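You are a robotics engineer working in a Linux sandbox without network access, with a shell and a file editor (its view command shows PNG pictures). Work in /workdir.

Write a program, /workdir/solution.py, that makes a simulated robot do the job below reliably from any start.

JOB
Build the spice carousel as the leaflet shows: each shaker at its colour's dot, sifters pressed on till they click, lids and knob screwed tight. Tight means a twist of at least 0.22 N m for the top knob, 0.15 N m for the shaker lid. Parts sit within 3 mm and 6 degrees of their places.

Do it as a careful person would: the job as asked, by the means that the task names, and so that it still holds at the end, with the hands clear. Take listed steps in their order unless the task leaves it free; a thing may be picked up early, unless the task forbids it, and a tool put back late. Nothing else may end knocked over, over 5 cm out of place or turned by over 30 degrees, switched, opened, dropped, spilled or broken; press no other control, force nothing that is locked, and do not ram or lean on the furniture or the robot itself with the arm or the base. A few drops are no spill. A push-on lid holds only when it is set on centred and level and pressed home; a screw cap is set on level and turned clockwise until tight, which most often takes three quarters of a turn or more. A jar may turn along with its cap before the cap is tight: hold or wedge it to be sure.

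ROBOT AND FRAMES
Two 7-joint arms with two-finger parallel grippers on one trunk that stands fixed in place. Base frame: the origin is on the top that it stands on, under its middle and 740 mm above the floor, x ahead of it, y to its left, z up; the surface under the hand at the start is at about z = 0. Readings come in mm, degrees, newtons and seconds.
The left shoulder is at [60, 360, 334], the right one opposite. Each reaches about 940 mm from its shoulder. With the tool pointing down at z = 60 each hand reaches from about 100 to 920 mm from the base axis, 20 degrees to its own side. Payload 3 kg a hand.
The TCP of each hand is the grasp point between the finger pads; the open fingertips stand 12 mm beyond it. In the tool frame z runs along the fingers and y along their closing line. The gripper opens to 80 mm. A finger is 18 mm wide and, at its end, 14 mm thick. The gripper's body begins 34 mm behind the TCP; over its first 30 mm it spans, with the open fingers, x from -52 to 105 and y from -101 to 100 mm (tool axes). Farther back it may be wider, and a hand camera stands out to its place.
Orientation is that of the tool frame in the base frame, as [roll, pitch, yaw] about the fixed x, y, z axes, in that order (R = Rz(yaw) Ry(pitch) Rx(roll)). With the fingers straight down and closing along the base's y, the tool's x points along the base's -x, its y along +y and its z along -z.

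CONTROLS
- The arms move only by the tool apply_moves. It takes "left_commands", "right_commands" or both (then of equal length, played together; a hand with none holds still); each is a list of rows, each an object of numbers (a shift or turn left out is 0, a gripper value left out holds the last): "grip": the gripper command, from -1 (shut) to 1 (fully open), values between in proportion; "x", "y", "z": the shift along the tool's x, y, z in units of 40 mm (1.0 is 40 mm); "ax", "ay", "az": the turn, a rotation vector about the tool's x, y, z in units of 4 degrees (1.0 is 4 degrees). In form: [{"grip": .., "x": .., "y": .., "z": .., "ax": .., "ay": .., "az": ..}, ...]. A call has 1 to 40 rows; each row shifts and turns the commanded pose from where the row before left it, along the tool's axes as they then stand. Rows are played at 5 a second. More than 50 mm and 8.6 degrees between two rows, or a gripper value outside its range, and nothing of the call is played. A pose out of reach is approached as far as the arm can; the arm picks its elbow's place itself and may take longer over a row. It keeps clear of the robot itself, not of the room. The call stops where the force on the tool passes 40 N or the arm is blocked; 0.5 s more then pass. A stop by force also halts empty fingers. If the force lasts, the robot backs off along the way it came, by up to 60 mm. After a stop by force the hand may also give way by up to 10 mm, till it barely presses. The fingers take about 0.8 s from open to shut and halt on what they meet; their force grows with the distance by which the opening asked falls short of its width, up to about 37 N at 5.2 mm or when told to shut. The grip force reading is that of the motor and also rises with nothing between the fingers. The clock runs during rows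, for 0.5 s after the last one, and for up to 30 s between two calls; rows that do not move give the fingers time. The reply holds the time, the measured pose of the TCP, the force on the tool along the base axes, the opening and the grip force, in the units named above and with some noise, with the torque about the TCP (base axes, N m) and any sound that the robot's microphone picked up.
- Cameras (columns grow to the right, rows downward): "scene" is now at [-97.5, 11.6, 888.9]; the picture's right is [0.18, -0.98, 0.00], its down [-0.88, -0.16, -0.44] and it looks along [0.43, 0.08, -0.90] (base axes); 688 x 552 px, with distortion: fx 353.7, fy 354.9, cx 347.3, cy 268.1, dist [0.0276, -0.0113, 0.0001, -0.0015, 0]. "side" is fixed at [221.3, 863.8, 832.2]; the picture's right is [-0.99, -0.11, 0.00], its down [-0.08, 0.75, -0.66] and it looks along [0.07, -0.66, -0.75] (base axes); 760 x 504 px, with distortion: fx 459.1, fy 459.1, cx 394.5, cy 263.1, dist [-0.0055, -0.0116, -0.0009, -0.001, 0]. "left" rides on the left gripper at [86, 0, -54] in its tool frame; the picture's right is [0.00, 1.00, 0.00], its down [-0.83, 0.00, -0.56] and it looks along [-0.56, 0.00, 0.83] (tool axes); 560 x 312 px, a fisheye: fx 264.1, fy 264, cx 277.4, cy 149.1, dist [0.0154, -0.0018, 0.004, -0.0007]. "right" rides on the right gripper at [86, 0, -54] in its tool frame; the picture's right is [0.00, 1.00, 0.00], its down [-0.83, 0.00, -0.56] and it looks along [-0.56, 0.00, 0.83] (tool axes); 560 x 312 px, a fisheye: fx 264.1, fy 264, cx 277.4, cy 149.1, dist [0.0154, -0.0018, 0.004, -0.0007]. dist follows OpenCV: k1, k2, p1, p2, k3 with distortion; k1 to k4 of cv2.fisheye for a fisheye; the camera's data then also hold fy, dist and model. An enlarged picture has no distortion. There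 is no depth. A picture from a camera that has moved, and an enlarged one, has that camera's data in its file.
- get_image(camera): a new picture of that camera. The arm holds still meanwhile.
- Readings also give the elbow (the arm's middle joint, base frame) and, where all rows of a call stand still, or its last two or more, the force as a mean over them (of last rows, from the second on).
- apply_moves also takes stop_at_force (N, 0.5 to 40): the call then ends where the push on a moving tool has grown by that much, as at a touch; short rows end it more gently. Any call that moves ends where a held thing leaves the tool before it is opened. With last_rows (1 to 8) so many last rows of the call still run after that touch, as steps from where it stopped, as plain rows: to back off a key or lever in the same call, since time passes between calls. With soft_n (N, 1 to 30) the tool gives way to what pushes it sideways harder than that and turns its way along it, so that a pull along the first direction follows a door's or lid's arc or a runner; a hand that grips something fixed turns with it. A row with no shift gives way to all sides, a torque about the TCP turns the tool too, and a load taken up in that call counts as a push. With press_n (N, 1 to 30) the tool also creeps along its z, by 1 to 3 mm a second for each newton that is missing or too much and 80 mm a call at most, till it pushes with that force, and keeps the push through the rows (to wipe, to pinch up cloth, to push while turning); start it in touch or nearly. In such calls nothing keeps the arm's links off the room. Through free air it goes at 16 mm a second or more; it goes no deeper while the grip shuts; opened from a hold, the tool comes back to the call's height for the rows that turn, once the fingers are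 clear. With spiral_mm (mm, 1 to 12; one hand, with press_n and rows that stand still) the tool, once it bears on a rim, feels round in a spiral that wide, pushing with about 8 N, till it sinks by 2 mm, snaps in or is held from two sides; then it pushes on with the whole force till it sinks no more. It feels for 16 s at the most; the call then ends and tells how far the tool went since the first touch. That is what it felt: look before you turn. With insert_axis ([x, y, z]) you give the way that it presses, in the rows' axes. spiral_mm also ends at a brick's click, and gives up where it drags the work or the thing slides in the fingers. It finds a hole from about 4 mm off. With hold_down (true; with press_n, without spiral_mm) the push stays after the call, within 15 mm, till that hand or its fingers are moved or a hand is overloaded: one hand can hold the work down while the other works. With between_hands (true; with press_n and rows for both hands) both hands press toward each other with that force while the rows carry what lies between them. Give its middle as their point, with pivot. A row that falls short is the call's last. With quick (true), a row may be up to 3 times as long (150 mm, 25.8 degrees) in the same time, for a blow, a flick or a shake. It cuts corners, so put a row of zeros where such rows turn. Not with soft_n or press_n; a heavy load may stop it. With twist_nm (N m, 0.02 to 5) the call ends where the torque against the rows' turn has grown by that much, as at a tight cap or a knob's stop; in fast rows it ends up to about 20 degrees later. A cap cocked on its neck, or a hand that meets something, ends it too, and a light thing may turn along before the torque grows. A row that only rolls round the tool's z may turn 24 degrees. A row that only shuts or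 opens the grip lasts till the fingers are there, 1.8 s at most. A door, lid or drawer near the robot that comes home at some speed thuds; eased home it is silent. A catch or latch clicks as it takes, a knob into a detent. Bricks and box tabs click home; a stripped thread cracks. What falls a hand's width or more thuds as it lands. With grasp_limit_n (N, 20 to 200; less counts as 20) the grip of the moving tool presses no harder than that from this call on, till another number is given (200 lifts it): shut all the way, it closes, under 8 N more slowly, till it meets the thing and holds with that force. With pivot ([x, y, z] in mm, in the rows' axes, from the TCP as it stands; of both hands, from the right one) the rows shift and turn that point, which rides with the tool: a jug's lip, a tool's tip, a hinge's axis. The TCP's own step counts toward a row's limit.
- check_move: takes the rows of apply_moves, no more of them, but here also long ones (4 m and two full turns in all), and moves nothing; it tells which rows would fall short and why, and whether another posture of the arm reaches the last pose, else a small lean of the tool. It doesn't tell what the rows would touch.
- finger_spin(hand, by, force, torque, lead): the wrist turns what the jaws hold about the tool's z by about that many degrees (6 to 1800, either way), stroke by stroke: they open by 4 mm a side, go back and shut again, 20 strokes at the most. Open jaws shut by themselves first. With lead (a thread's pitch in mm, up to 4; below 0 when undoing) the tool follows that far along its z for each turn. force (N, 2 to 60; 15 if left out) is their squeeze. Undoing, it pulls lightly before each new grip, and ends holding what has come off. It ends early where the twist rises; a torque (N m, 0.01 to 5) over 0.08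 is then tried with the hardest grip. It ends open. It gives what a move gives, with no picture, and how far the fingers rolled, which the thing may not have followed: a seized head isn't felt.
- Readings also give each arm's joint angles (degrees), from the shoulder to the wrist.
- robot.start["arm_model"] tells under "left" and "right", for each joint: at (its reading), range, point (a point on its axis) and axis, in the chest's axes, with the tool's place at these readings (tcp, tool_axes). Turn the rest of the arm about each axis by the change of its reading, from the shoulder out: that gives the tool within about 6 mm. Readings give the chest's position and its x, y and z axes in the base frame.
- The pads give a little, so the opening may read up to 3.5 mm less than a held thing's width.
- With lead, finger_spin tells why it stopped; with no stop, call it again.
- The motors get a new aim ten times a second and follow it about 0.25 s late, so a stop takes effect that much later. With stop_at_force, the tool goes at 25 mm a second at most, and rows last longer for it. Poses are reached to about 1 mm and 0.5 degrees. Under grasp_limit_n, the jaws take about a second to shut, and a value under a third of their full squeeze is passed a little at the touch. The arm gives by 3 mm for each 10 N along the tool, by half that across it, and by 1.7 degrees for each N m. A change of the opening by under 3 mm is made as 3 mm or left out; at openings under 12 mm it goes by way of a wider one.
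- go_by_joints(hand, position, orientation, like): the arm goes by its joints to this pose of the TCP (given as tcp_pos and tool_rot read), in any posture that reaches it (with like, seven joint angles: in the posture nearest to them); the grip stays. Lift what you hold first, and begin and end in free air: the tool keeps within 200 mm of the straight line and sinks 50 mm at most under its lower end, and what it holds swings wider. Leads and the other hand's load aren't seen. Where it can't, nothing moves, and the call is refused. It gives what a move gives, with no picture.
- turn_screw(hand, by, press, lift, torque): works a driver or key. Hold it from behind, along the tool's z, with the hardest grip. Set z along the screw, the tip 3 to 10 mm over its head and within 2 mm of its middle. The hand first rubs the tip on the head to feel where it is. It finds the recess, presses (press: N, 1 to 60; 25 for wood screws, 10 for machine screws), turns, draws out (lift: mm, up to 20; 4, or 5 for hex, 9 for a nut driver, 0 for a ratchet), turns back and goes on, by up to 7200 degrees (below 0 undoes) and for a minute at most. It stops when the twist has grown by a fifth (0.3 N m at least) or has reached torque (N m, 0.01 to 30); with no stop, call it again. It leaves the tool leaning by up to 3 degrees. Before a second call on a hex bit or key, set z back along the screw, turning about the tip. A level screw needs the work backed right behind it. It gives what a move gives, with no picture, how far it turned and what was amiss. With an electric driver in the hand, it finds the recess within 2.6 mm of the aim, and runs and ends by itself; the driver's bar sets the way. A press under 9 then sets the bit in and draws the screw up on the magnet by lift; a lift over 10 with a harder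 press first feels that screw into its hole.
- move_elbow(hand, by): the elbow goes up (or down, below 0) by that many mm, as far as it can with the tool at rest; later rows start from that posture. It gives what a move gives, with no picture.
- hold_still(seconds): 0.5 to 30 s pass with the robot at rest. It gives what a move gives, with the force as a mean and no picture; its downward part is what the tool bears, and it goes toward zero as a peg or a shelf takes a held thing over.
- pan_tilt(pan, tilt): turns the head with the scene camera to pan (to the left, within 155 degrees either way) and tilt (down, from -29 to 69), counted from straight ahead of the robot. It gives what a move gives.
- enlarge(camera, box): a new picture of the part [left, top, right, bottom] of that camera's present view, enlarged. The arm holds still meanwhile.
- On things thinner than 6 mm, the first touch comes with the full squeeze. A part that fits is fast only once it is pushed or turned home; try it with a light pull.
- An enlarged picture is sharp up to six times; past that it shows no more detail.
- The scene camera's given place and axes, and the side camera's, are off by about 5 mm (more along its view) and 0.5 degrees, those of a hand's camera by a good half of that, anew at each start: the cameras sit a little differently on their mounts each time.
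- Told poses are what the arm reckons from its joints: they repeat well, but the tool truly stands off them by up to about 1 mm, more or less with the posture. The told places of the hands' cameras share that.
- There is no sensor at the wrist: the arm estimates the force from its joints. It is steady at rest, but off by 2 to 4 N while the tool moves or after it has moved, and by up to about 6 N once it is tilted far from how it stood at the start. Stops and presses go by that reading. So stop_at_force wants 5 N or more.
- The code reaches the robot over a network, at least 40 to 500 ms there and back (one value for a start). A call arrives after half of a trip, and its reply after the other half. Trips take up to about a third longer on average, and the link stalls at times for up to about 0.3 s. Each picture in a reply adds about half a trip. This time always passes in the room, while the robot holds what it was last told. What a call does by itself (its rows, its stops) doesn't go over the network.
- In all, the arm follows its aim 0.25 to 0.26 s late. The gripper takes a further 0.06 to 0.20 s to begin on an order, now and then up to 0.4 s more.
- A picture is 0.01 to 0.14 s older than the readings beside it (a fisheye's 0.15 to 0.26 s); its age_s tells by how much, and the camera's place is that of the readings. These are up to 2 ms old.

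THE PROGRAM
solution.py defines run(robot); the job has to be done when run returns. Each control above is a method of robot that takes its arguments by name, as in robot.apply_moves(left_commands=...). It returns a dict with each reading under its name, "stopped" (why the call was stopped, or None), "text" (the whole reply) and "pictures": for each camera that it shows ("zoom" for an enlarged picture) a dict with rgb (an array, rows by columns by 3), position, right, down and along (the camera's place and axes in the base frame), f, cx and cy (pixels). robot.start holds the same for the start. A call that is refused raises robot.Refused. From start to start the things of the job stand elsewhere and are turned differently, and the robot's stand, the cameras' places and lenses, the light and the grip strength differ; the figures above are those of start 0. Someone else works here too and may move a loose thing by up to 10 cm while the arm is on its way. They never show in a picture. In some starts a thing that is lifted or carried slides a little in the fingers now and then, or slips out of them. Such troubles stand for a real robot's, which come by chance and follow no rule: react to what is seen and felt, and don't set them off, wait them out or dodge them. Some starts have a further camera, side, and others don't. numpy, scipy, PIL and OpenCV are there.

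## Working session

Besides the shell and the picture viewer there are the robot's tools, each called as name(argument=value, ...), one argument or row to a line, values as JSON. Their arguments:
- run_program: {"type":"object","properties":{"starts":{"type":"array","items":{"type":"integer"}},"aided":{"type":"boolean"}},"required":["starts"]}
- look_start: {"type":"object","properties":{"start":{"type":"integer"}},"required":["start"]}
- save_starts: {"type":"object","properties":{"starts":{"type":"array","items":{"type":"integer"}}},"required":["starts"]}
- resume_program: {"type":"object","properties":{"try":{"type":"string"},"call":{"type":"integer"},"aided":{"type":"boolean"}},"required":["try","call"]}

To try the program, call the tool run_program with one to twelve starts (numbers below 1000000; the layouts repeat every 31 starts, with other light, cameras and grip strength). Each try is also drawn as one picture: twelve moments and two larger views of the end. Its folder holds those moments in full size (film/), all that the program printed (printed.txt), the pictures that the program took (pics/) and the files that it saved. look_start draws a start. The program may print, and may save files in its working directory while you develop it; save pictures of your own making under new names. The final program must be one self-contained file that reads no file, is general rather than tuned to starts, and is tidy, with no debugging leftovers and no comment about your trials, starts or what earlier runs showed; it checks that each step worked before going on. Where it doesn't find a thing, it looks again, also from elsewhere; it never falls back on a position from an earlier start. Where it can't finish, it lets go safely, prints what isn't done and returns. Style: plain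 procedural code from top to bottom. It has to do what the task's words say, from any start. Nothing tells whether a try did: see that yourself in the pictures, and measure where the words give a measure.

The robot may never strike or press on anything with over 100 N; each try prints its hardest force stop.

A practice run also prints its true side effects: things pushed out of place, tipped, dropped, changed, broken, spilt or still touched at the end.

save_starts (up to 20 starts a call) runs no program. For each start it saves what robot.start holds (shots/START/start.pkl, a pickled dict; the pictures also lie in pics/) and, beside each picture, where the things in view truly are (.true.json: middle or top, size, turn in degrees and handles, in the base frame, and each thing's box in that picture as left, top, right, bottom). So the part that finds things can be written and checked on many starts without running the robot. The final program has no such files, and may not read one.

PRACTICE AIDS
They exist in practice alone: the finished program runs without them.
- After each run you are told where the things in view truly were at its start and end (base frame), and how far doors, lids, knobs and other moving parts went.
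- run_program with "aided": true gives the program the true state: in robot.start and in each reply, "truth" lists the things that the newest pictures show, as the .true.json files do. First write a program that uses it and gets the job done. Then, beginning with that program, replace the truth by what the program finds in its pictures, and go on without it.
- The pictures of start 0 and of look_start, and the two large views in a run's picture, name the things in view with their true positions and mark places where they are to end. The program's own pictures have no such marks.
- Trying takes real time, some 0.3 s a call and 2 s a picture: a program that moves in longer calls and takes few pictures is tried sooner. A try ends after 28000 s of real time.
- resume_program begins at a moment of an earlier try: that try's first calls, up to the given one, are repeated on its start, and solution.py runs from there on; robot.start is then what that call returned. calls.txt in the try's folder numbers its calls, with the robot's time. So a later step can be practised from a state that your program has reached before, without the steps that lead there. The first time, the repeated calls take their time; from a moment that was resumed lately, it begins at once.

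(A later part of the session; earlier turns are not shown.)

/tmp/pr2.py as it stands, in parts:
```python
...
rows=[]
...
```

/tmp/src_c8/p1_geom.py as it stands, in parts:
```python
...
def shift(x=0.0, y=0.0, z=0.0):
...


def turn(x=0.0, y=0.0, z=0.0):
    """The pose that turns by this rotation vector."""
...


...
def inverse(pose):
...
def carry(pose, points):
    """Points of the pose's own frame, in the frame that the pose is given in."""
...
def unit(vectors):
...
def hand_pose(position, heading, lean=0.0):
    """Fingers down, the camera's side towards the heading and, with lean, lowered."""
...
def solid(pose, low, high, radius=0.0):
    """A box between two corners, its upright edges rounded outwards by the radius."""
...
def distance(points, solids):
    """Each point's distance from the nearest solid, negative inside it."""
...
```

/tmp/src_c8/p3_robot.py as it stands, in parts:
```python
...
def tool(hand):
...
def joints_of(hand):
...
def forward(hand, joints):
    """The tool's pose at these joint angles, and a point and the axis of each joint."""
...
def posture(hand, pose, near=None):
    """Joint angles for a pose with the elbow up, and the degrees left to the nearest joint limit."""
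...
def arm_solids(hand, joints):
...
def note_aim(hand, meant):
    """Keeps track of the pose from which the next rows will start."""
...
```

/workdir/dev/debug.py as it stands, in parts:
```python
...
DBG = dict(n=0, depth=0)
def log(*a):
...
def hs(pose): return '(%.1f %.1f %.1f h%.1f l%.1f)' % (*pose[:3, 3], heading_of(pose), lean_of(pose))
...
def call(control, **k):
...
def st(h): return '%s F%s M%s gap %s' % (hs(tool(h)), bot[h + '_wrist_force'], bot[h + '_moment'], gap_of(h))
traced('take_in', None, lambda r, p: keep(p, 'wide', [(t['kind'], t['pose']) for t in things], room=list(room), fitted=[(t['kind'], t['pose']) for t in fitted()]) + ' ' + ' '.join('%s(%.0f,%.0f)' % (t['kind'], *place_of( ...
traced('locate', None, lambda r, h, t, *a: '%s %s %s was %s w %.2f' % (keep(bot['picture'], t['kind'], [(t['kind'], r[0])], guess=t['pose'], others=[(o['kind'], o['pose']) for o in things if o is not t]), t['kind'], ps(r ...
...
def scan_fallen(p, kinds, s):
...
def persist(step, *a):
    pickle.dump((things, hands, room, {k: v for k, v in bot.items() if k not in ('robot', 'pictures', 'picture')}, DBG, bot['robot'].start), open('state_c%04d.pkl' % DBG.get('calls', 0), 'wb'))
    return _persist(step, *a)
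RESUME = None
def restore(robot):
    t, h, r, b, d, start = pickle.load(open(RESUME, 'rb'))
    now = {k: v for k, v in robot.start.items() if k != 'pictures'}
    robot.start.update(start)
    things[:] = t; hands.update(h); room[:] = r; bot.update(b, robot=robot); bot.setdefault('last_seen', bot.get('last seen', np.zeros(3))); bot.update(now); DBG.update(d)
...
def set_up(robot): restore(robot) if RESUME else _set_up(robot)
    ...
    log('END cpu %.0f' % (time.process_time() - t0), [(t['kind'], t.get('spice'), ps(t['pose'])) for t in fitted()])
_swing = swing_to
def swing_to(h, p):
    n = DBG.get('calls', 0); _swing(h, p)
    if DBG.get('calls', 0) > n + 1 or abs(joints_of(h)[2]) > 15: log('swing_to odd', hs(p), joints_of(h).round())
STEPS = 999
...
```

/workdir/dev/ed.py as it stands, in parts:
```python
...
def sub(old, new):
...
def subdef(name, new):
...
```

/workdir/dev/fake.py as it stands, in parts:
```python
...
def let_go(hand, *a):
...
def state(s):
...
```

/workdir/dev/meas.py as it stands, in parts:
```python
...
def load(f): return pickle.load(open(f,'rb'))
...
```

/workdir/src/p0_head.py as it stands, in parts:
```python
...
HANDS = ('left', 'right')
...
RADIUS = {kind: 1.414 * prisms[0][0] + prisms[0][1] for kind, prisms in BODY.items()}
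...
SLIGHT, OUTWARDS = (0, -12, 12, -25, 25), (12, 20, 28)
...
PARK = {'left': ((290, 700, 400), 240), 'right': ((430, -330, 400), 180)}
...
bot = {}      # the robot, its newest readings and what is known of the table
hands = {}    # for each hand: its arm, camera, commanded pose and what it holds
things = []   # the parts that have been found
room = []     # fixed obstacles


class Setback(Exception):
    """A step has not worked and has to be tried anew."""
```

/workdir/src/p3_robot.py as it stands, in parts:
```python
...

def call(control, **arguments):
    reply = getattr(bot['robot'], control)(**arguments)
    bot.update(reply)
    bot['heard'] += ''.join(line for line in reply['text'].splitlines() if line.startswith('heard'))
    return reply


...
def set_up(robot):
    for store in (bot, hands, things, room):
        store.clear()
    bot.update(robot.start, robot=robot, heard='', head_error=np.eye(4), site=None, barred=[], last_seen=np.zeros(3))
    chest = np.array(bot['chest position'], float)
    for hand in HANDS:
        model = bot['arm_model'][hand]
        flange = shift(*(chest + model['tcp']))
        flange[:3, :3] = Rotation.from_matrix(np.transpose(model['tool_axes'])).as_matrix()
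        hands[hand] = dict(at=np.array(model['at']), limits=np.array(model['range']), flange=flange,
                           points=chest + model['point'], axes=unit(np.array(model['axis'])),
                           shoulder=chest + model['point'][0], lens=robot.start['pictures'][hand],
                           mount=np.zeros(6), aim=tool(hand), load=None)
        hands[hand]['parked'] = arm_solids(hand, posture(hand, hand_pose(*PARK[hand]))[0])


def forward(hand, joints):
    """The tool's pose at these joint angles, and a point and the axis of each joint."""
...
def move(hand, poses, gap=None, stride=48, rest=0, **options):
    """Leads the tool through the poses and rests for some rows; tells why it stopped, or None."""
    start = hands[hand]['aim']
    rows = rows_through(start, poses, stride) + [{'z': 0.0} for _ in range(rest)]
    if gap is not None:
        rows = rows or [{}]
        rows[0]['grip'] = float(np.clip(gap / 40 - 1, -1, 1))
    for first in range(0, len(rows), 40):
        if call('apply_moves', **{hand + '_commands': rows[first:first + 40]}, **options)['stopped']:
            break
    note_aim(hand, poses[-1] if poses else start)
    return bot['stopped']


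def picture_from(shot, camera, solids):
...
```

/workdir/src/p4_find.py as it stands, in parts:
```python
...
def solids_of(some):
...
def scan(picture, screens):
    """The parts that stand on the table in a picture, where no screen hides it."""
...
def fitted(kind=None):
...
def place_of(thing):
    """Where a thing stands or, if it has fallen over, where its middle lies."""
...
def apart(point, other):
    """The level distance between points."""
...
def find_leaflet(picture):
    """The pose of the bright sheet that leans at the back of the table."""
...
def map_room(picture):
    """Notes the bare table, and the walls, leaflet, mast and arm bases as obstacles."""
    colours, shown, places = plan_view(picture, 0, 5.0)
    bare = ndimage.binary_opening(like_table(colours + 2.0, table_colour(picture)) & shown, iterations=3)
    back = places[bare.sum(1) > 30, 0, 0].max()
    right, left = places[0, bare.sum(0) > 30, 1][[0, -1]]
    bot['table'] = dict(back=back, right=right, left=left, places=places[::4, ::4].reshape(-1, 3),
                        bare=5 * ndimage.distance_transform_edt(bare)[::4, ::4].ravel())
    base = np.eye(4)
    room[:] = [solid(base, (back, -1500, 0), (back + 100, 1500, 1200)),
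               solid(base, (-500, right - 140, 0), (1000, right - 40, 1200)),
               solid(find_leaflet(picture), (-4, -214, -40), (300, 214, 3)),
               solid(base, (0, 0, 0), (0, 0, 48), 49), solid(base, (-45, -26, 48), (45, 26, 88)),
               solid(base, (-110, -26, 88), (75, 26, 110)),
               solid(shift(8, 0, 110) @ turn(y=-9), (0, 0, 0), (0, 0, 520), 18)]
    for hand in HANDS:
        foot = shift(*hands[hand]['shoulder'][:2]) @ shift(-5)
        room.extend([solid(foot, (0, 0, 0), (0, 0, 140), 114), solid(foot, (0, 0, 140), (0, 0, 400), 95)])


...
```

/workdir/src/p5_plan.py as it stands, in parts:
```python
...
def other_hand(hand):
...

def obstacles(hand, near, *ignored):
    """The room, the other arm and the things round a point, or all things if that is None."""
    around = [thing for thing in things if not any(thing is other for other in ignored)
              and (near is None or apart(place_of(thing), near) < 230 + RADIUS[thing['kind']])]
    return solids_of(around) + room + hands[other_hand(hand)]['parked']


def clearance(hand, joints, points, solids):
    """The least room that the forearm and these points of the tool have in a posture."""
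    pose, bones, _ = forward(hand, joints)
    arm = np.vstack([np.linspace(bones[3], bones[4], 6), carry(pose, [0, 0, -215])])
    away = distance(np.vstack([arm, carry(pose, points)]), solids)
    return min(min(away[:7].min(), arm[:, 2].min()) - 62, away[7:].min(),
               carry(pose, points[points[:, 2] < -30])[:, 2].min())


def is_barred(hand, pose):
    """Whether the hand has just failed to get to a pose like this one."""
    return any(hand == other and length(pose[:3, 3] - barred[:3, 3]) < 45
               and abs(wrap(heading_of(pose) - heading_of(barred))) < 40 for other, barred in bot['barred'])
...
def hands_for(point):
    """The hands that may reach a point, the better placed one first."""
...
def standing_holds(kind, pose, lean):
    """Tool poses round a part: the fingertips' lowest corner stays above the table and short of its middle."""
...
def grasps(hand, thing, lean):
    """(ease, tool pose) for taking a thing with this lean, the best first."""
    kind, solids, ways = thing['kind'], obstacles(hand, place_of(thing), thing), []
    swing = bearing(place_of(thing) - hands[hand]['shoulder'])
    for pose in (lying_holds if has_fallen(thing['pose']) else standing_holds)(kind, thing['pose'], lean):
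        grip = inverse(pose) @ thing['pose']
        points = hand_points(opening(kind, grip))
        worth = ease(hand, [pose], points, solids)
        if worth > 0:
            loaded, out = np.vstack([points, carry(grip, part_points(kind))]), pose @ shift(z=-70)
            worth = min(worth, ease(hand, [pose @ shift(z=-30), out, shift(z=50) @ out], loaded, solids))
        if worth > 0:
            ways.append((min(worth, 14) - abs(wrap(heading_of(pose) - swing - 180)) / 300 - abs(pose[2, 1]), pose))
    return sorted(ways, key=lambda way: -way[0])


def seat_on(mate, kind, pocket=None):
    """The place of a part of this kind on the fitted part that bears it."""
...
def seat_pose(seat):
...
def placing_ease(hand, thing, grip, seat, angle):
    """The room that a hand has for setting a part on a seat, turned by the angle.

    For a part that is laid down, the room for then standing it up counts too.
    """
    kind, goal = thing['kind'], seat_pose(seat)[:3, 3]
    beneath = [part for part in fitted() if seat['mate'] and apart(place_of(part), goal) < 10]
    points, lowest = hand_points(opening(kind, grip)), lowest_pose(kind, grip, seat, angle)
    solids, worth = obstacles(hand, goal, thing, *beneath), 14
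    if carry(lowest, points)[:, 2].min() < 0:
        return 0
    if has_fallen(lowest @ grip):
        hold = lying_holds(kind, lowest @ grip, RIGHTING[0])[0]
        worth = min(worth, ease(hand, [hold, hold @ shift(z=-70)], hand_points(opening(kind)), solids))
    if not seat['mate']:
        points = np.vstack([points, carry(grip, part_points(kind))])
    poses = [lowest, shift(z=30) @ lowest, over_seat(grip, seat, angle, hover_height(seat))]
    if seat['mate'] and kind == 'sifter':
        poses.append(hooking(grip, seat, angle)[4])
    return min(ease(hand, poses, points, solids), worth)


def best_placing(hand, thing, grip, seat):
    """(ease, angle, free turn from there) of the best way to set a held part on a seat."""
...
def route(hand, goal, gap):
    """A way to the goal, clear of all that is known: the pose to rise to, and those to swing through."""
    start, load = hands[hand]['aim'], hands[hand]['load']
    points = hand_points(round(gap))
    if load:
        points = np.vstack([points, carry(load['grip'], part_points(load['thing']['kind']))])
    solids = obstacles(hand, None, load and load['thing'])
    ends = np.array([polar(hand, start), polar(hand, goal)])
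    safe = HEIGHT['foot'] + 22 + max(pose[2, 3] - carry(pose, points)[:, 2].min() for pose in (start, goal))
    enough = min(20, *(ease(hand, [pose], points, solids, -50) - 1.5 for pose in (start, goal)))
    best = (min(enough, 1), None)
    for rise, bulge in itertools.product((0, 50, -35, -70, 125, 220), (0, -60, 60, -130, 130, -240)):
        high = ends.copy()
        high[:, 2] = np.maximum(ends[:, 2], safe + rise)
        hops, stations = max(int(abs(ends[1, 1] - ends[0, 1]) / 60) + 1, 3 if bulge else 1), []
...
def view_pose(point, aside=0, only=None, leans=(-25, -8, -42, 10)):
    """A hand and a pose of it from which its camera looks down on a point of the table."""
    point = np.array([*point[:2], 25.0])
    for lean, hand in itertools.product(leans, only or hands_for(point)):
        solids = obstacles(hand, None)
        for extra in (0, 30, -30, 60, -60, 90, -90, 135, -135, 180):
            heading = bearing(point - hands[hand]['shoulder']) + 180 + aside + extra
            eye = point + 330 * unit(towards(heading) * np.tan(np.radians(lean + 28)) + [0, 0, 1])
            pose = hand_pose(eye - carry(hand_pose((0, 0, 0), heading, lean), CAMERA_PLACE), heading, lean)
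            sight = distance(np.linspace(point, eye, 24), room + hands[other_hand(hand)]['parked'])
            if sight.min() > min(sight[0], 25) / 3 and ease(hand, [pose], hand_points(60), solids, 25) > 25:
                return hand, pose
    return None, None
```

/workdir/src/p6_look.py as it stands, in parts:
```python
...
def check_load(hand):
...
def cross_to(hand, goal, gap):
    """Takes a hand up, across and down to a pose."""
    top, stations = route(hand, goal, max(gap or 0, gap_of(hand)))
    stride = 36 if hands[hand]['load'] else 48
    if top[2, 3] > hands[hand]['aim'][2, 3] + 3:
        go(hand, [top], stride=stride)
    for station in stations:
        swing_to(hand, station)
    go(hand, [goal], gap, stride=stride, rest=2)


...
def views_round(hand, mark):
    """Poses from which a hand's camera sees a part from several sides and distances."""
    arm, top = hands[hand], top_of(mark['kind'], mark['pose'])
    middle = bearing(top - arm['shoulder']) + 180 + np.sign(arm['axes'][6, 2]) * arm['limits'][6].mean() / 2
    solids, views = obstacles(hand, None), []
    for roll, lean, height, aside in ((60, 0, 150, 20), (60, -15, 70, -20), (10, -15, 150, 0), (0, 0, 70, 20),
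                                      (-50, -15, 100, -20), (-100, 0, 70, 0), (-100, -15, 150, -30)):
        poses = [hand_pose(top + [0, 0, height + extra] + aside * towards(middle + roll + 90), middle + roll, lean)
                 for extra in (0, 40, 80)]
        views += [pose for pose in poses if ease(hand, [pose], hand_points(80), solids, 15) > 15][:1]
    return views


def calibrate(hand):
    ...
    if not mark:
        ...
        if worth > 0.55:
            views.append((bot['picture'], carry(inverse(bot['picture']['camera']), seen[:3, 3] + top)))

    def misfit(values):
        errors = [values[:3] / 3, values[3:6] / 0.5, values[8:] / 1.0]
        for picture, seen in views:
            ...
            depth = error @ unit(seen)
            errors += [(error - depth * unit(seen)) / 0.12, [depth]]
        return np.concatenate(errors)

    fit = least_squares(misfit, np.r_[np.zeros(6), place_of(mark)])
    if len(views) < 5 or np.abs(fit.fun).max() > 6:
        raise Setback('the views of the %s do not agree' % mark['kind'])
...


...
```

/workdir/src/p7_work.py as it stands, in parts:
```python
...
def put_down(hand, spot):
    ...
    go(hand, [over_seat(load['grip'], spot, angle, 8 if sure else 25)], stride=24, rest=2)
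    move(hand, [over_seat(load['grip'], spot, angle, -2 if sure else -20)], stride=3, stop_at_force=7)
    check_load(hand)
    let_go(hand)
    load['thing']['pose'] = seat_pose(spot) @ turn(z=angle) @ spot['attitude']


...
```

```bash
cd /workdir && sed -n 68,79p runs/031_start12/log.txt | cut -c1-260; grep -h "limit at" runs/0{2[3-9],3}*/log.txt | cut -c1-250
```

```text
 372.6 c197  take_in -> e050 foot(399,234) shaker(384,33) ring(275,222) lid(268,113) lid(283,31) lid(331,-63) sifter(113,27) sifter(183,117) | 20 loose
 372.6 c197  set_aside lid (267.6 112.5 1.3 y0.0 t0.0)
 372.6 c197   plan_carry -> lid [267.6 112.5   1.3] ('right', '(267.6 112.5 22.0 h250.0 l-0.0)', '(200.0 40.0 0.0 y0.0 t0.0)')
 372.6 c197   take right lid
 382.3 c200    locate -> e051 lid (267.7 113.8 -1.1 y0.0 t0.0) was (267.6 112.5 1.3 y0.0 t0.0) w 0.79
 388.1 c203    fit_in_hand -> e052 lid reach 3 shift [-0.8  0.   1.1] turn [ 0.  -0.6  0. ] w 0.72
 388.1 c203   take -> (267.4 113.3 21.5 h250.0 l-0.2) F[0.8, 0.4, 0.2] M[-0.12, 0.2, -0.09] gap 42.3
 390.0 c204   put_down right [200.  40.]
 396.1 c208    fit_in_hand -> e053 lid reach 2 shift [-0.1 -0.1  0.2] turn [ 0.  0. -0.] w 0.71
 403.8 c210      . row 4 (right hand): the force on the tool passed its limit at 40 N (the readings are from after the stop)  (199.6 39.7 21.8 h230.1 l-0.3) F [-0.6, -1.7, -0.6] M [0.24, 0.16, -0.05] gap 42.3
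 412.6 c216  lose_sight_of lid [200.  40.   0.]
 412.6 c216  scan_fallen ['lid'] []
 417.4 c269      . row 1 (right hand): the force on the tool passed its limit at 40 N (the readings are from after the stop) ['stops so far: 1, the hardest at 40 N'] (450.8 32.8 77.4 h220.8 l11.9) F [-2.4, -1.2, -1.6] M [0.04, -0.03, 0.11] gap 34.9
 417.4 c269    !! take Setback('the right hand was stopped in row 1 (right hand): the force on the tool passed its limit at 40 N (the readings are from after the stop); the commanded pose is now the measured one')
 743.4 c483      . row 3 (right hand): the force on the tool passed its limit at 55 N (the readings are from after the stop)  (198.9 141.6 149.2 h249.2 l0.7) F [-2.9, -0.6, -17.1] M [0.18, 0.09, 0.03] gap 24.2
 799.4 c514      . ght hand): the force on the tool passed its limit at 42 N (the readings are from after the stop) ['stopped (right hand): the force on the tool passed its limit at 42 N (the readings are from after the stop); the commanded pose is n
 799.4 c514    !! travel Setback('the right hand was stopped (right hand): the force on the tool passed its limit at 42 N (the readings are from after the stop); the commanded pose is now the measured one')
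 802.7 c516      . row 2 (right hand): the force on the tool passed its limit at 54 N (the readings are from after the stop)  (178.2 131.4 173.2 h180.7 l0.9) F [-0.6, 2.4, -13.1] M [-0.09, 0.0, 0.15] gap 33.2
 802.7 c516    !! travel Setback('the right hand was stopped in row 2 (right hand): the force on the tool passed its limit at 54 N (the readings are from after the stop); the commanded pose is now the measured one')
 810.2 c518      . row 2 (right hand): the force on the tool passed its limit at 49 N (the readings are from after the stop)  (181.0 130.2 170.6 h41.1 l-0.8) F [-1.5, 1.5, -12.0] M [-0.06, -0.05, 0.05] gap 33.2
 810.2 c518    !! travel Setback('the right hand was stopped in row 2 (right hand): the force on the tool passed its limit at 49 N (the readings are from after the stop); the commanded pose is now the measured one')
 813.6 c520      . row 2 (right hand): the force on the tool passed its limit at 55 N (the readings are from after the stop)  (181.9 129.5 171.3 h-9.6 l0.2) F [0.5, 2.7, -15.1] M [-0.06, -0.2, 0.0] gap 33.2
 813.6 c520    !! travel Setback('the right hand was stopped in row 2 (right hand): the force on the tool passed its limit at 55 N (the readings are from after the stop); the commanded pose is now the measured one')
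 849.5 c539      . row 2 (right hand): the force on the tool passed its limit at 58 N (the readings are from after the stop)  (205.7 148.7 179.9 h-59.9 l1.5) F [6.2, 1.9, -10.6] M [0.18, -0.54, 0.07] gap 34.7
 849.5 c539    !! travel Setback('the right hand was stopped in row 2 (right hand): the force on the tool passed its limit at 58 N (the readings are from after the stop); the commanded pose is now the measured one')
 853.5 c541      . row 2 (right hand): the force on the tool passed its limit at 48 N (the readings are from after the stop)  (203.8 148.2 169.7 h240.6 l1.3) F [0.3, 1.1, -13.8] M [-0.07, 0.05, 0.15] gap 33.2
 853.5 c541    !! travel Setback('the right hand was stopped in row 2 (right hand): the force on the tool passed its limit at 48 N (the readings are from after the stop); the commanded pose is now the measured one')
 857.5 c543      . row 2 (right hand): the force on the tool passed its limit at 48 N (the readings are from after the stop)  (204.7 150.2 169.5 h179.6 l0.4) F [0.0, 2.4, -14.0] M [-0.09, -0.03, 0.04] gap 33.2
 857.5 c543    !! travel Setback('the right hand was stopped in row 2 (right hand): the force on the tool passed its limit at 48 N (the readings are from after the stop); the commanded pose is now the measured one')
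 864.3 c545      . row 2 (right hand): the force on the tool passed its limit at 50 N (the readings are from after the stop)  (206.1 147.2 171.3 h0.1 l-0.0) F [1.0, 1.7, -13.2] M [-0.22, -0.09, 0.05] gap 33.2
 864.3 c545    !! travel Setback('the right hand was stopped in row 2 (right hand): the force on the tool passed its limit at 50 N (the readings are from after the stop); the commanded pose is now the measured one')
 867.7 c547      . row 2 (right hand): the force on the tool passed its limit at 49 N (the readings are from after the stop)  (205.3 146.9 171.2 h-40.4 l1.1) F [0.4, 1.1, -12.5] M [0.0, -0.01, 0.07] gap 33.2
 867.7 c547    !! travel Setback('the right hand was stopped in row 2 (right hand): the force on the tool passed its limit at 49 N (the readings are from after the stop); the commanded pose is now the measured one')
 873.1 c549      . row 2 (right hand): the force on the tool passed its limit at 60 N (the readings are from after the stop)  (202.2 151.9 172.7 h90.5 l-1.2) F [0.9, 1.5, -13.8] M [0.21, -0.19, 0.11] gap 33.2
 873.1 c549    !! travel Setback('the right hand was stopped in row 2 (right hand): the force on the tool passed its limit at 60 N (the readings are from after the stop); the commanded pose is now the measured one')
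 876.6 c551      . row 2 (right hand): the force on the tool passed its limit at 49 N (the readings are from after the stop)  (204.3 149.0 171.3 h39.6 l-1.7) F [0.5, 0.7, -12.8] M [0.01, 0.04, 0.08] gap 32.9
 876.6 c551    !! travel Setback('the right hand was stopped in row 2 (right hand): the force on the tool passed its limit at 49 N (the readings are from after the stop); the commanded pose is now the measured one')
 885.2 c553      . row 2 (right hand): the force on the tool passed its limit at 56 N (the readings are from after the stop)  (200.0 150.0 169.9 h139.8 l-0.5) F [-0.4, 1.8, -11.7] M [0.07, -0.1, 0.07] gap 32.9
 885.2 c553    !! travel Setback('the right hand was stopped in row 2 (right hand): the force on the tool passed its limit at 56 N (the readings are from after the stop); the commanded pose is now the measured one')
 640.2 c358       . row 7 (left hand): the force on the tool passed its limit at 61 N (the readings are from after the stop)  (462.3 458.9 107.6 h149.0 l-0.8) F [-1.6, -0.9, 2.4] M [0.24, -0.16, -0.01] gap 34.9
 640.2 c358     !! put_down Setback('the left hand was stopped in row 7 (left hand): the force on the tool passed its limit at 61 N (the readings are from after the stop); the commanded pose is now the measured one')
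 646.5 c362      . row 7 (left hand): the force on the tool passed its limit at 89 N (the readings are from after the stop)  (464.2 460.8 105.6 h148.9 l0.2) F [-1.0, 0.0, 0.2] M [0.3, -0.14, 0.03] gap 34.7
 646.5 c362    !! put_down Setback('the left hand was stopped in row 7 (left hand): the force on the tool passed its limit at 89 N (the readings are from after the stop); the commanded pose is now the measured one')
 651.2 c365      . row 6 (left hand): the force on the tool passed its limit at 124 N (the readings are from after the stop)  (465.6 460.9 105.5 h148.9 l0.8) F [-0.7, 0.5, 1.3] M [0.27, -0.02, -0.09] gap 34.7
 651.2 c365    !! put_down Setback('the left hand was stopped in row 6 (left hand): the force on the tool passed its limit at 124 N (the readings are from after the stop); the commanded pose is now the measured one')
 656.1 c368      . row 7 (left hand): the force on the tool passed its limit at 116 N (the readings are from after the stop)  (466.0 460.2 105.6 h148.8 l0.9) F [-1.5, -1.0, 5.8] M [0.14, -0.18, 0.06] gap 34.7
 656.1 c368    !! put_down Setback('the left hand was stopped in row 7 (left hand): the force on the tool passed its limit at 116 N (the readings are from after the stop); the commanded pose is now the measured one')
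 661.0 c371      . row 6 (left hand): the force on the tool passed its limit at 112 N (the readings are from after the stop)  (464.9 461.5 105.7 h148.5 l1.6) F [-0.9, -1.1, 1.6] M [0.21, -0.23, -0.06] gap 34.7
 661.0 c371    !! put_down Setback('the left hand was stopped in row 6 (left hand): the force on the tool passed its limit at 112 N (the readings are from after the stop); the commanded pose is now the measured one')
 665.8 c374      . row 6 (left hand): the force on the tool passed its limit at 128 N (the readings are from after the stop)  (466.0 461.2 105.8 h148.8 l2.2) F [-0.3, -1.8, 2.9] M [0.35, -0.21, 0.08] gap 34.7
 665.8 c374    !! put_down Setback('the left hand was stopped in row 6 (left hand): the force on the tool passed its limit at 128 N (the readings are from after the stop); the commanded pose is now the measured one')
 670.6 c377      . row 6 (left hand): the force on the tool passed its limit at 112 N (the readings are from after the stop)  (464.5 460.7 105.7 h148.8 l2.7) F [0.1, -1.0, 1.4] M [0.39, -0.05, -0.04] gap 34.7
 670.6 c377    !! put_down Setback('the left hand was stopped in row 6 (left hand): the force on the tool passed its limit at 112 N (the readings are from after the stop); the commanded pose is now the measured one')
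 675.6 c380      . row 7 (left hand): the force on the tool passed its limit at 93 N (the readings are from after the stop)  (464.4 460.7 105.8 h148.7 l2.6) F [-0.2, 0.8, 6.2] M [0.19, 0.1, 0.04] gap 34.7
 675.6 c380    !! put_down Setback('the left hand was stopped in row 7 (left hand): the force on the tool passed its limit at 93 N (the readings are from after the stop); the commanded pose is now the measured one')
 680.5 c383      . row 6 (left hand): the force on the tool passed its limit at 123 N (the readings are from after the stop)  (466.0 461.1 105.7 h148.1 l3.6) F [-0.1, -1.2, 8.2] M [0.32, 0.04, 0.02] gap 34.7
 680.5 c383    !! put_down Setback('the left hand was stopped in row 6 (left hand): the force on the tool passed its limit at 123 N (the readings are from after the stop); the commanded pose is now the measured one')
 685.5 c386      . row 7 (left hand): the force on the tool passed its limit at 86 N (the readings are from after the stop)  (459.5 461.2 106.2 h148.1 l4.1) F [-0.6, -1.5, 1.7] M [0.33, -0.11, 0.04] gap 34.7
 685.5 c386    !! put_down Setback('the left hand was stopped in row 7 (left hand): the force on the tool passed its limit at 86 N (the readings are from after the stop); the commanded pose is now the measured one')
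 690.6 c389      . row 7 (left hand): the force on the tool passed its limit at 92 N (the readings are from after the stop)  (463.6 460.6 105.8 h148.3 l4.0) F [0.2, 0.2, 2.9] M [0.12, 0.08, 0.02] gap 34.7
 690.6 c389    !! put_down Setback('the left hand was stopped in row 7 (left hand): the force on the tool passed its limit at 92 N (the readings are from after the stop); the commanded pose is now the measured one')
 695.3 c392      . row 6 (left hand): the force on the tool passed its limit at 104 N (the readings are from after the stop)  (459.2 460.7 106.1 h148.2 l4.1) F [-1.2, -2.2, 2.2] M [0.47, -0.05, 0.04] gap 34.7
 695.3 c392    !! put_down Setback('the left hand was stopped in row 6 (left hand): the force on the tool passed its limit at 104 N (the readings are from after the stop); the commanded pose is now the measured one')
 700.4 c395      . row 7 (left hand): the force on the tool passed its limit at 95 N (the readings are from after the stop)  (464.2 461.1 105.8 h148.2 l3.9) F [-1.3, -0.7, 2.4] M [0.24, 0.12, 0.09] gap 34.7
 700.4 c395    !! put_down Setback('the left hand was stopped in row 7 (left hand): the force on the tool passed its limit at 95 N (the readings are from after the stop); the commanded pose is now the measured one')
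 705.1 c398      . row 6 (left hand): the force on the tool passed its limit at 108 N (the readings are from after the stop)  (465.0 460.9 106.0 h148.1 l4.3) F [-1.5, -1.5, 3.6] M [0.3, 0.0, 0.04] gap 34.7
 705.1 c398    !! put_down Setback('the left hand was stopped in row 6 (left hand): the force on the tool passed its limit at 108 N (the readings are from after the stop); the commanded pose is now the measured one')
 710.2 c401      . row 6 (left hand): the force on the tool passed its limit at 114 N (the readings are from after the stop)  (465.9 460.6 105.7 h148.3 l4.4) F [-2.6, 0.7, 6.5] M [0.01, -0.12, 0.0] gap 34.7
 710.2 c401    !! put_down Setback('the left hand was stopped in row 6 (left hand): the force on the tool passed its limit at 114 N (the readings are from after the stop); the commanded pose is now the measured one')
 715.0 c404      . row 7 (left hand): the force on the tool passed its limit at 84 N (the readings are from after the stop)  (459.2 460.7 106.3 h147.8 l4.7) F [0.2, -0.3, 0.7] M [0.24, 0.07, 0.06] gap 34.7
 715.0 c404    !! put_down Setback('the left hand was stopped in row 7 (left hand): the force on the tool passed its limit at 84 N (the readings are from after the stop); the commanded pose is now the measured one')
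 719.9 c407      . row 6 (left hand): the force on the tool passed its limit at 114 N (the readings are from after the stop)  (464.8 460.9 106.0 h148.3 l5.0) F [-1.1, -0.6, -0.1] M [0.19, -0.12, 0.02] gap 34.7
 719.9 c407    !! put_down Setback('the left hand was stopped in row 6 (left hand): the force on the tool passed its limit at 114 N (the readings are from after the stop); the commanded pose is now the measured one')
 724.5 c410      . row 6 (left hand): the force on the tool passed its limit at 100 N (the readings are from after the stop)  (464.8 461.4 106.0 h148.1 l5.2) F [-1.9, -2.4, 3.4] M [0.34, -0.11, 0.02] gap 34.7
 724.5 c410    !! put_down Setback('the left hand was stopped in row 6 (left hand): the force on the tool passed its limit at 100 N (the readings are from after the stop); the commanded pose is now the measured one')
 729.2 c413      . row 6 (left hand): the force on the tool passed its limit at 112 N (the readings are from after the stop)  (465.9 460.1 105.6 h147.9 l4.7) F [-0.8, -0.6, 5.7] M [0.14, -0.09, -0.01] gap 34.7
 729.2 c413    !! put_down Setback('the left hand was stopped in row 6 (left hand): the force on the tool passed its limit at 112 N (the readings are from after the stop); the commanded pose is now the measured one')
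 735.5 c417      . row 7 (left hand): the force on the tool passed its limit at 99 N (the readings are from after the stop)  (463.4 461.4 106.0 h148.3 l5.4) F [0.5, -0.9, -0.4] M [0.3, 0.13, 0.02] gap 34.7
 735.5 c417    !! put_down Setback('the left hand was stopped in row 7 (left hand): the force on the tool passed its limit at 99 N (the readings are from after the stop); the commanded pose is now the measured one')
 740.3 c420      . row 6 (left hand): the force on the tool passed its limit at 98 N (the readings are from after the stop)  (466.7 461.3 106.1 h147.8 l5.6) F [-0.5, -0.7, 2.4] M [0.2, 0.02, 0.04] gap 34.7
 740.3 c420    !! put_down Setback('the left hand was stopped in row 6 (left hand): the force on the tool passed its limit at 98 N (the readings are from after the stop); the commanded pose is now the measured one')
 745.2 c423      . row 6 (left hand): the force on the tool passed its limit at 114 N (the readings are from after the stop)  (464.8 460.9 106.0 h147.4 l6.3) F [-2.4, 0.8, 3.3] M [0.22, -0.06, 0.11] gap 34.7
 745.2 c423    !! put_down Setback('the left hand was stopped in row 6 (left hand): the force on the tool passed its limit at 114 N (the readings are from after the stop); the commanded pose is now the measured one')
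 749.9 c426      . row 6 (left hand): the force on the tool passed its limit at 118 N (the readings are from after the stop)  (465.0 461.6 106.1 h147.5 l6.6) F [-2.7, 0.8, 3.5] M [0.16, 0.09, 0.09] gap 34.7
 749.9 c426    !! put_down Setback('the left hand was stopped in row 6 (left hand): the force on the tool passed its limit at 118 N (the readings are from after the stop); the commanded pose is now the measured one')
 754.6 c429      . row 6 (left hand): the force on the tool passed its limit at 114 N (the readings are from after the stop)  (464.9 462.2 106.1 h147.2 l6.3) F [-1.7, 0.9, 4.4] M [0.11, -0.19, -0.06] gap 34.7
 754.6 c429    !! put_down Setback('the left hand was stopped in row 6 (left hand): the force on the tool passed its limit at 114 N (the readings are from after the stop); the commanded pose is now the measured one')
 403.8 c210      . row 4 (right hand): the force on the tool passed its limit at 40 N (the readings are from after the stop)  (199.6 39.7 21.8 h230.1 l-0.3) F [-0.6, -1.7, -0.6] M [0.24, 0.16, -0.05] gap 42.3
```

```bash
cd /workdir && cp -r src /tmp/src_c9 && cat dev/ed.py && python3 - <<'EOF'
exec(open('/workdir/dev/ed.py').read())
# 1 the robot's own margin
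sub("""room = []     # fixed obstacles
""", """room = []     # fixed obstacles
trunk = []    # those of them that belong to the robot
""")
sub("for store in (bot, hands, things, room):", "for store in (bot, hands, things, room, trunk):")
sub("""    base = np.eye(4)
    room[:] = [solid(base, (back, -1500, 0), (back + 100, 1500, 1200)),
               solid(base, (-500, right - 140, 0), (1000, right - 40, 1200)),
               solid(find_leaflet(picture), (-4, -214, -40), (300, 214, 3)),
               solid(base, (0, 0, 0), (0, 0, 48), 49), solid(base, (-45, -26, 48), (45, 26, 88)),
               solid(base, (-110, -26, 88), (75, 26, 110)),
               solid(shift(8, 0, 110) @ turn(y=-9), (0, 0, 0), (0, 0, 520), 18)]
    for hand in HANDS:
        foot = shift(*hands[hand]['shoulder'][:2]) @ shift(-5)
        room.extend([solid(foot, (0, 0, 0), (0, 0, 140), 114), solid(foot, (0, 0, 140), (0, 0, 400), 95)])
""", """    room[:] = [solid(np.eye(4), (back, -1500, 0), (back + 100, 1500, 1200)),
               solid(np.eye(4), (-500, right - 140, 0), (1000, right - 40, 1200)),
               solid(find_leaflet(picture), (-4, -214, -40), (300, 214, 3)), *trunk]
""")
sub('''"""Notes the bare table, and the walls, leaflet, mast and arm bases as obstacles."""''', '''"""Notes the bare table, and the walls, the leaflet and the robot's trunk as obstacles."""''')
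sub("""    chest = np.array(bot['chest position'], float)
""", """    base, chest = np.eye(4), np.array(bot['chest position'], float)
    trunk.extend([solid(base, (0, 0, 0), (0, 0, 48), 49), solid(base, (-45, -26, 48), (45, 26, 88)),
                  solid(base, (-110, -26, 88), (75, 26, 110)),
                  solid(shift(8, 0, 110) @ turn(y=-9), (0, 0, 0), (0, 0, 520), 18)])
""")
sub("""        hands[hand]['parked'] = arm_solids(hand, posture(hand, hand_pose(*PARK[hand]))[0])
""", """        hands[hand]['parked'] = arm_solids(hand, posture(hand, hand_pose(*PARK[hand]))[0])
        pillar = shift(*hands[hand]['shoulder'][:2]) @ shift(-5)
        trunk.extend([solid(pillar, (0, 0, 0), (0, 0, 140), 114), solid(pillar, (0, 0, 140), (0, 0, 400), 95)])
""")
subdef('obstacles', '''def obstacles(near, *ignored):
    """The room without the robot, and the things round a point, or all things if that is None."""
    around = [thing for thing in things if not any(thing is other for other in ignored)
              and (near is None or apart(place_of(thing), near) < 230 + RADIUS[thing['kind']])]
    return solids_of(around) + [piece for piece in room if not any(piece is own for own in trunk)]
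''')
subdef('clearance', '''def clearance(hand, joints, points, solids):
    """The least room that the forearm and these points of the tool have in a posture.

    The robot keeps its distance from itself, so the room to its trunk and other arm counts for less.
    """
    pose, bones, _ = forward(hand, joints)
    arm = np.vstack([np.linspace(bones[3], bones[4], 6), carry(pose, [0, 0, -215])])
    spots, radii = np.vstack([arm, carry(pose, points)]), np.r_[np.full(7, 62), np.zeros(len(points))]
    own = np.min(distance(spots, trunk + hands[other_hand(hand)]['parked']) - radii)
    return min(np.min(distance(spots, solids) - radii), max(own / 6, own - 45), arm[:, 2].min() - 62,
               carry(pose, points[points[:, 2] < -30])[:, 2].min())
''')
sub("obstacles(hand, place_of(thing), thing)", "obstacles(place_of(thing), thing)")
sub("obstacles(hand, goal, thing, *beneath)", "obstacles(goal, thing, *beneath)")
sub("obstacles(hand, None, load and load['thing'])", "obstacles(None, load and load['thing'])")
sub("""    point = np.array([*point[:2], 25.0])
    for lean, hand in itertools.product(leans, only or hands_for(point)):
        solids = obstacles(hand, None)
""", """    point, solids = np.array([*point[:2], 25.0]), obstacles(None)
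    for lean, hand in itertools.product(leans, only or hands_for(point)):
""")
sub("solids, views = obstacles(hand, None), []", "solids, views = obstacles(None), []")
# 2 swing_to
subdef('swing_to', '''def swing_to(hand, pose, halvings=2):
    """Goes to a pose by the joints, which keeps the elbow where the plans reckon with it.

    Where the robot refuses that, the way is halved.
    """
    joints = posture(hand, pose)[0]
    angles = Rotation.from_matrix(pose[:3, :3]).as_euler('xyz', degrees=True)
    try:
        call('go_by_joints', hand=hand, position=pose[:3, 3].tolist(), orientation=angles.tolist(), like=joints.tolist())
        note_aim(hand, pose)
    except bot['robot'].Refused:
        if not halvings:
            raise Setback('the %s arm finds no way' % hand) from None
        for station in (forward(hand, (joints_of(hand) + joints) / 2)[0], pose):
            swing_to(hand, station, halvings - 1)
    check_load(hand)
    if bot['stopped']:
        raise Setback('the %s hand was %s' % (hand, bot['stopped']))
''')
sub('''    """Takes a hand up, across and down to a pose."""
''', '''    """Takes a hand up, across and down to a pose. An elbow that has swung far out is first brought back."""
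    if abs(joints_of(hand)[2]) > 55:
        swing_to(hand, shift(z=70) @ tool(hand))
''')
# 3 falling short is a stop
subdef('call', '''def call(control, **arguments):
    reply = getattr(bot['robot'], control)(**arguments)
    bot.update(reply)
    bot['heard'] += ''.join(line for line in reply['text'].splitlines() if line.startswith('heard'))
    return reply
''')
sub("""    for first in range(0, len(rows), 40):
        if call('apply_moves', **{hand + '_commands': rows[first:first + 40]}, **options)['stopped']:
            break
""", """    for first in range(0, len(rows), 40):
        if 'out of reach' in call('apply_moves', **{hand + '_commands': rows[first:first + 40]}, **options)['text']:
            bot['stopped'] = 'out of reach'
            bot['barred'].append((hand, tool(hand)))
        if bot['stopped']:
            break
""")
sub("stride=3, stop_at_force=7)\n    check_load(hand)\n    let_go(hand)", "stride=2, stop_at_force=7)\n    check_load(hand)\n    let_go(hand)")
# 4 calibrate
sub("""            views.append((bot['picture'], carry(inverse(bot['picture']['camera']), seen[:3, 3] + top)))
""", """            views.append((bot['picture'], carry(inverse(bot['picture']['camera']), seen[:3, 3] + top)))
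            mark['pose'] = shift(*place_of(mark)[:2], seen[2, 3])
""")
sub("values[8:] / 1.0]", "values[8:] / 0.3]")
sub("(error - depth * unit(seen)) / 0.12", "(error - depth * unit(seen)) / 0.25")
sub("np.abs(fit.fun).max() > 6", "np.abs(fit.fun).max() > 4")
EOF
grep -n "room" src/*.py | grep -v '"""\|no room\|roomy' | cut -c1-170
```

```text
import re, glob
def _where(pattern):
    hits = [f for f in sorted(glob.glob('/workdir/src/p*.py')) if re.search(pattern, open(f).read(), re.M)]
    assert len(hits) == 1, (pattern, hits)
    return hits[0]
def sub(old, new):
    path = _where(re.escape(old)); s = open(path).read()
    assert s.count(old) == 1, (path, old[:60], s.count(old))
    open(path, 'w').write(s.replace(old, new))
def subdef(name, new):
    path = _where(r'^def %s\(' % name); s = open(path).read()
    m = re.search(r'^def %s\(.*?(?=^def |^@|^# ---|\Z)' % name, s, re.S | re.M)
    open(path, 'w').write(s[:m.start()] + (new.strip('\n') + '\n\n\n' if new.strip() else '') + s[m.end():])
src/p0_head.py:98:room = []     # fixed obstacles
src/p3_robot.py:28:    for store in (bot, hands, things, room, trunk):
src/p4_find.py:249:    for new in scan(picture, room + picture['hand'] + solids_of(fitted())):
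src/p4_find.py:253:    for new in scan_fallen(picture, kinds, room + picture['hand'] + solids_of(standing)):
src/p4_find.py:277:def map_room(picture):
src/p4_find.py:285:    room[:] = [solid(np.eye(4), (back, -1500, 0), (back + 100, 1500, 1200)),
src/p4_find.py:293:    table, eye, known = bot['table'], picture['camera'][:3, 3], solids_of(parts) + room[2:]
src/p4_find.py:301:            room.append(solid(np.eye(4), low, high + [0, 0, eye[2] * (high[0] - low[0]) / (high[0] - eye[0])], 4))
src/p5_plan.py:33:    return solids_of(around) + [piece for piece in room if not any(piece is own for own in trunk)]
src/p5_plan.py:39:    The robot keeps its distance from itself, so the room to its trunk and other arm counts for less.
src/p5_plan.py:58:    A joint near its limit counts as little room. The search ends once it is under the floor.
src/p5_plan.py:187:    For a part that is laid down, the room for then standing it up counts too.
src/p5_plan.py:257:    room.append(solid(shift(*bot['site']), (0, 0, 0), (0, 0, 125), RADIUS['rack']))
src/p5_plan.py:260:    room.pop()
src/p5_plan.py:271:    fixed = distance(places + [0, 0, 100], room) - RADIUS[kind]
src/p5_plan.py:272:    space = distance(places + [0, 0, 5], solids_of(other for other in things if other is not thing) + room) - RADIUS[kind]
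src/p5_plan.py:297:    lack = np.max([325 - left, left - 620, 460 - right, right - 650, 195 - distance(places + [0, 0, 130], room),
src/p5_plan.py:359:            sight = distance(np.linspace(point, eye, 24), room + hands[other_hand(hand)]['parked'])
src/p6_look.py:67:        if not room:
src/p6_look.py:149:    return screens + room[2:]
src/p6_look.py:250:    map_room(overview)
src/p6_look.py:268:    map_room(overview)
```

```bash
cd /workdir && python3 - <<'EOF'
exec(open('/workdir/dev/ed.py').read())
sub("""room = []     # fixed obstacles
trunk = []    # those of them that belong to the robot
""", """room = []     # the walls, the leaflet and other fixed obstacles
trunk = []    # the robot's mast and the pillars of its arms
""")
sub("(300, 214, 3)), *trunk]", "(300, 214, 3))]")
sub("and the walls, the leaflet and the robot's trunk as obstacles.", "and the walls and the leaflet as obstacles.")
sub("""    for new in scan(picture, room + picture['hand'] + solids_of(fitted())):""", """    screens = room + trunk + picture['hand']
    for new in scan(picture, screens + solids_of(fitted())):""")
sub("scan_fallen(picture, kinds, room + picture['hand'] + solids_of(standing))", "scan_fallen(picture, kinds, screens + solids_of(standing))")
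sub("solids_of(parts) + room[2:]", "solids_of(parts) + room[2:] + trunk")
sub("""    return solids_of(around) + [piece for piece in room if not any(piece is own for own in trunk)]""", "    return solids_of(around) + room")
sub('"""The room without the robot, and the things round a point, or all things if that is None."""', '"""The room and the things round a point, or all things if that is None."""')
sub("""    fixed = distance(places + [0, 0, 100], room) - RADIUS[kind]
    space = distance(places + [0, 0, 5], solids_of(other for other in things if other is not thing) + room) - RADIUS[kind]
""", """    fixed = distance(places + [0, 0, 100], room + trunk) - RADIUS[kind]
    space = distance(places + [0, 0, 5], obstacles(None, thing) + trunk) - RADIUS[kind]
""")
sub("""    lack = np.max([325 - left, left - 620, 460 - right, right - 650, 195 - distance(places + [0, 0, 130], room),
                   0 * left], 0)
""", """    space = distance(places + [0, 0, 130], room + trunk)
    lack = np.max([325 - left, left - 620, 460 - right, right - 650, 195 - space, 0 * left], 0)
""")
sub("room + hands[other_hand(hand)]['parked'])\n            if sight", "room + trunk + hands[other_hand(hand)]['parked'])\n            if sight")
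sub("return screens + room[2:]", "return screens + room[2:] + trunk")
s=open('/workdir/dev/debug.py').read()
s=s.replace("DBG, bot['robot'].start), open(", "DBG, bot['robot'].start, trunk), open(")
s=s.replace("""    t, h, r, b, d, start = pickle.load(open(RESUME, 'rb'))
""","""    t, h, r, b, d, start, *rest = pickle.load(open(RESUME, 'rb'))
    trunk[:] = rest[0] if rest else r[3:11]
    r = r if rest else r[:3] + r[11:]
""")
s=s.replace("room=list(room), fitted", "room=room + trunk, fitted")
s=s.replace("""def swing_to(h, p):
    n = DBG.get('calls', 0); _swing(h, p)
    if DBG.get('calls', 0) > n + 1 or abs(joints_of(h)[2]) > 15: log('swing_to odd', hs(p), joints_of(h).round())""","""def swing_to(h, p, halvings=2):
    n = DBG.get('calls', 0); _swing(h, p, halvings)
    if halvings == 2 and (DBG.get('calls', 0) > n + 1 or abs(joints_of(h)[2]) > 15): log('swing_to odd', h, DBG.get('calls', 0) - n, hs(p), joints_of(h).round())""")
open('/workdir/dev/debug.py','w').write(s)
EOF
export OMP_NUM_THREADS=1; (timeout 550 python3 dev/fake.py 0:0 1:0 2:0 3:0 0:1 1:1 2:1 3:1 > /tmp/f1.txt 2>&1 &  timeout 550 python3 dev/fake.py 5:0 6:0 7:0 8:0 5:1 6:1 7:1 8:1 > /tmp/f2.txt 2>&1; wait); cat /tmp/f1.txt /tmp/f2.txt | cut -c1-260
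```

```text
0 0 ok 93s site [320. 140.] moves 13 strokes [240, 70, 100, 100, 100, 40] {} []
1 0 DUE lid [array([ 280., -140.])] 341s site [320. 160.] moves 45 strokes [240, 100, 100, 70, 100] {'no way to bring the lid to its place': 12} []
5 0 DUE sifter [array([ 220., -140.])] 326s site [340. 200.] moves 39 strokes [130] {'no way to bring the sifter to its place': 12} []
```

```bash
cd /workdir && pkill -f dev/fake.py; cat > /tmp/seat.py <<'EOF'
import sys
exec(open('/workdir/dev/fake.py').read().split("if __name__")[0])
(t, h, r, b, _, start), d = state(1)
class R: pass
robot = R(); robot.start = start; robot.Refused = Refused
set_up(robot); ov = load(d + '/e*_overview.pkl'); ov['camera'] = b['head_error'] @ ov['camera']; map_room(ov); bot['stopped'] = None
def build(site, yaw):
    things[:] = []
    def add(kind, pose, mate): things.append(dict(kind=kind, pose=pose, fitted=True, mate=mate)); return things[-1]
    foot = add('foot', shift(*site), None); rack = add('rack', shift(*site, 23.3) @ turn(z=yaw), foot)
    sl = add('sleeve', shift(*site, 85.3), rack); add('knob', shift(*site, 145.3), sl)
    seats = []
    for k in range(5):
        sh = add('shaker', seat_pose(seat_on(rack, 'shaker', k)), rack); sf = add('sifter', seat_pose(seat_on(sh, 'sifter')), sh)
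        seats.append(seat_on(sf, 'lid'))
        add('lid', seat_pose(seats[-1]), sf)
    return seats
def table(site, yaws=(0, 24, 48)):
    out = {}
    for yaw in yaws:
        seats = build(site, yaw)
        for k, seat in enumerate(seats):
            lid = [x for x in things if x['kind'] == 'lid'][k]; res = []
            for hand in HANDS:
                best = (0, 0, 0)
                for lean in OUTWARDS:
                    grip = inverse(standing_holds('lid', np.eye(4), lean)[0])
                    w, a, s = best_placing(hand, lid, grip, seat)
                    best = max(best, (round(w, 1), s, lean))
                    if w > 9.9: break
                res.append(best)
            out[yaw + 72 * k] = res
    return out
if __name__ == '__main__':
    for site in eval(sys.argv[1]):
        t0 = time.time(); o = table(site)
        print(site, '%.0fs' % (time.time() - t0))
        for hi in (0, 1): print('  ', HANDS[hi][0], ' '.join('%d:%3d' % (a, o[a][hi][1] * (o[a][hi][0] > 0)) for a in sorted(o)), flush=True)
EOF
export OMP_NUM_THREADS=1; (timeout 500 python3 /tmp/seat.py "[(320,160),(340,200)]" > /tmp/s1.txt 2>&1 & timeout 500 python3 /tmp/seat.py "[(380,160),(380,100)]" > /tmp/s2.txt 2>&1; wait); cat /tmp/s1.txt /tmp/s2.txt
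```

```text
(320, 160) 14s
   l 0:100 24:100 48:100 72: 60 96:  0 120:  0 144:  0 168:  0 192:  0 216:  0 240: 30 264: 50 288: 70 312: 90 336:100
   r 0:100 24:100 48:100 72: 80 96: 50 120:  0 144:  0 168: 60 192: 90 216:100 240:100 264:100 288:100 312:100 336:100
(340, 200) 16s
   l 0:100 24:100 48:100 72: 70 96: 30 120:  0 144:  0 168:  0 192:  0 216:  0 240:  0 264: 50 288: 70 312: 90 336:100
   r 0:100 24:100 48:100 72: 80 96: 50 120:  0 144:  0 168:  0 192: 90 216:100 240:100 264:100 288:100 312:100 336:100
(380, 160) 15s
   l 0:100 24:100 48:100 72:100 96: 70 120:  0 144:  0 168:  0 192:  0 216: 50 240: 30 264: 40 288: 60 312: 80 336:100
   r 0:100 24:100 48:100 72: 80 96: 50 120: 30 144: 50 168: 70 192: 90 216:100 240:100 264:100 288:100 312:100 336:100
(380, 100) 17s
   l 0:100 24:100 48:100 72:100 96:100 120: 70 144:  0 168: 60 192: 70 216: 50 240: 30 264: 50 288: 70 312: 90 336:100
   r 0:100 24:100 48:100 72: 80 96: 50 120: 30 144: 50 168: 70 192: 90 216:100 240:100 264:100 288:100 312:100 336:100
```

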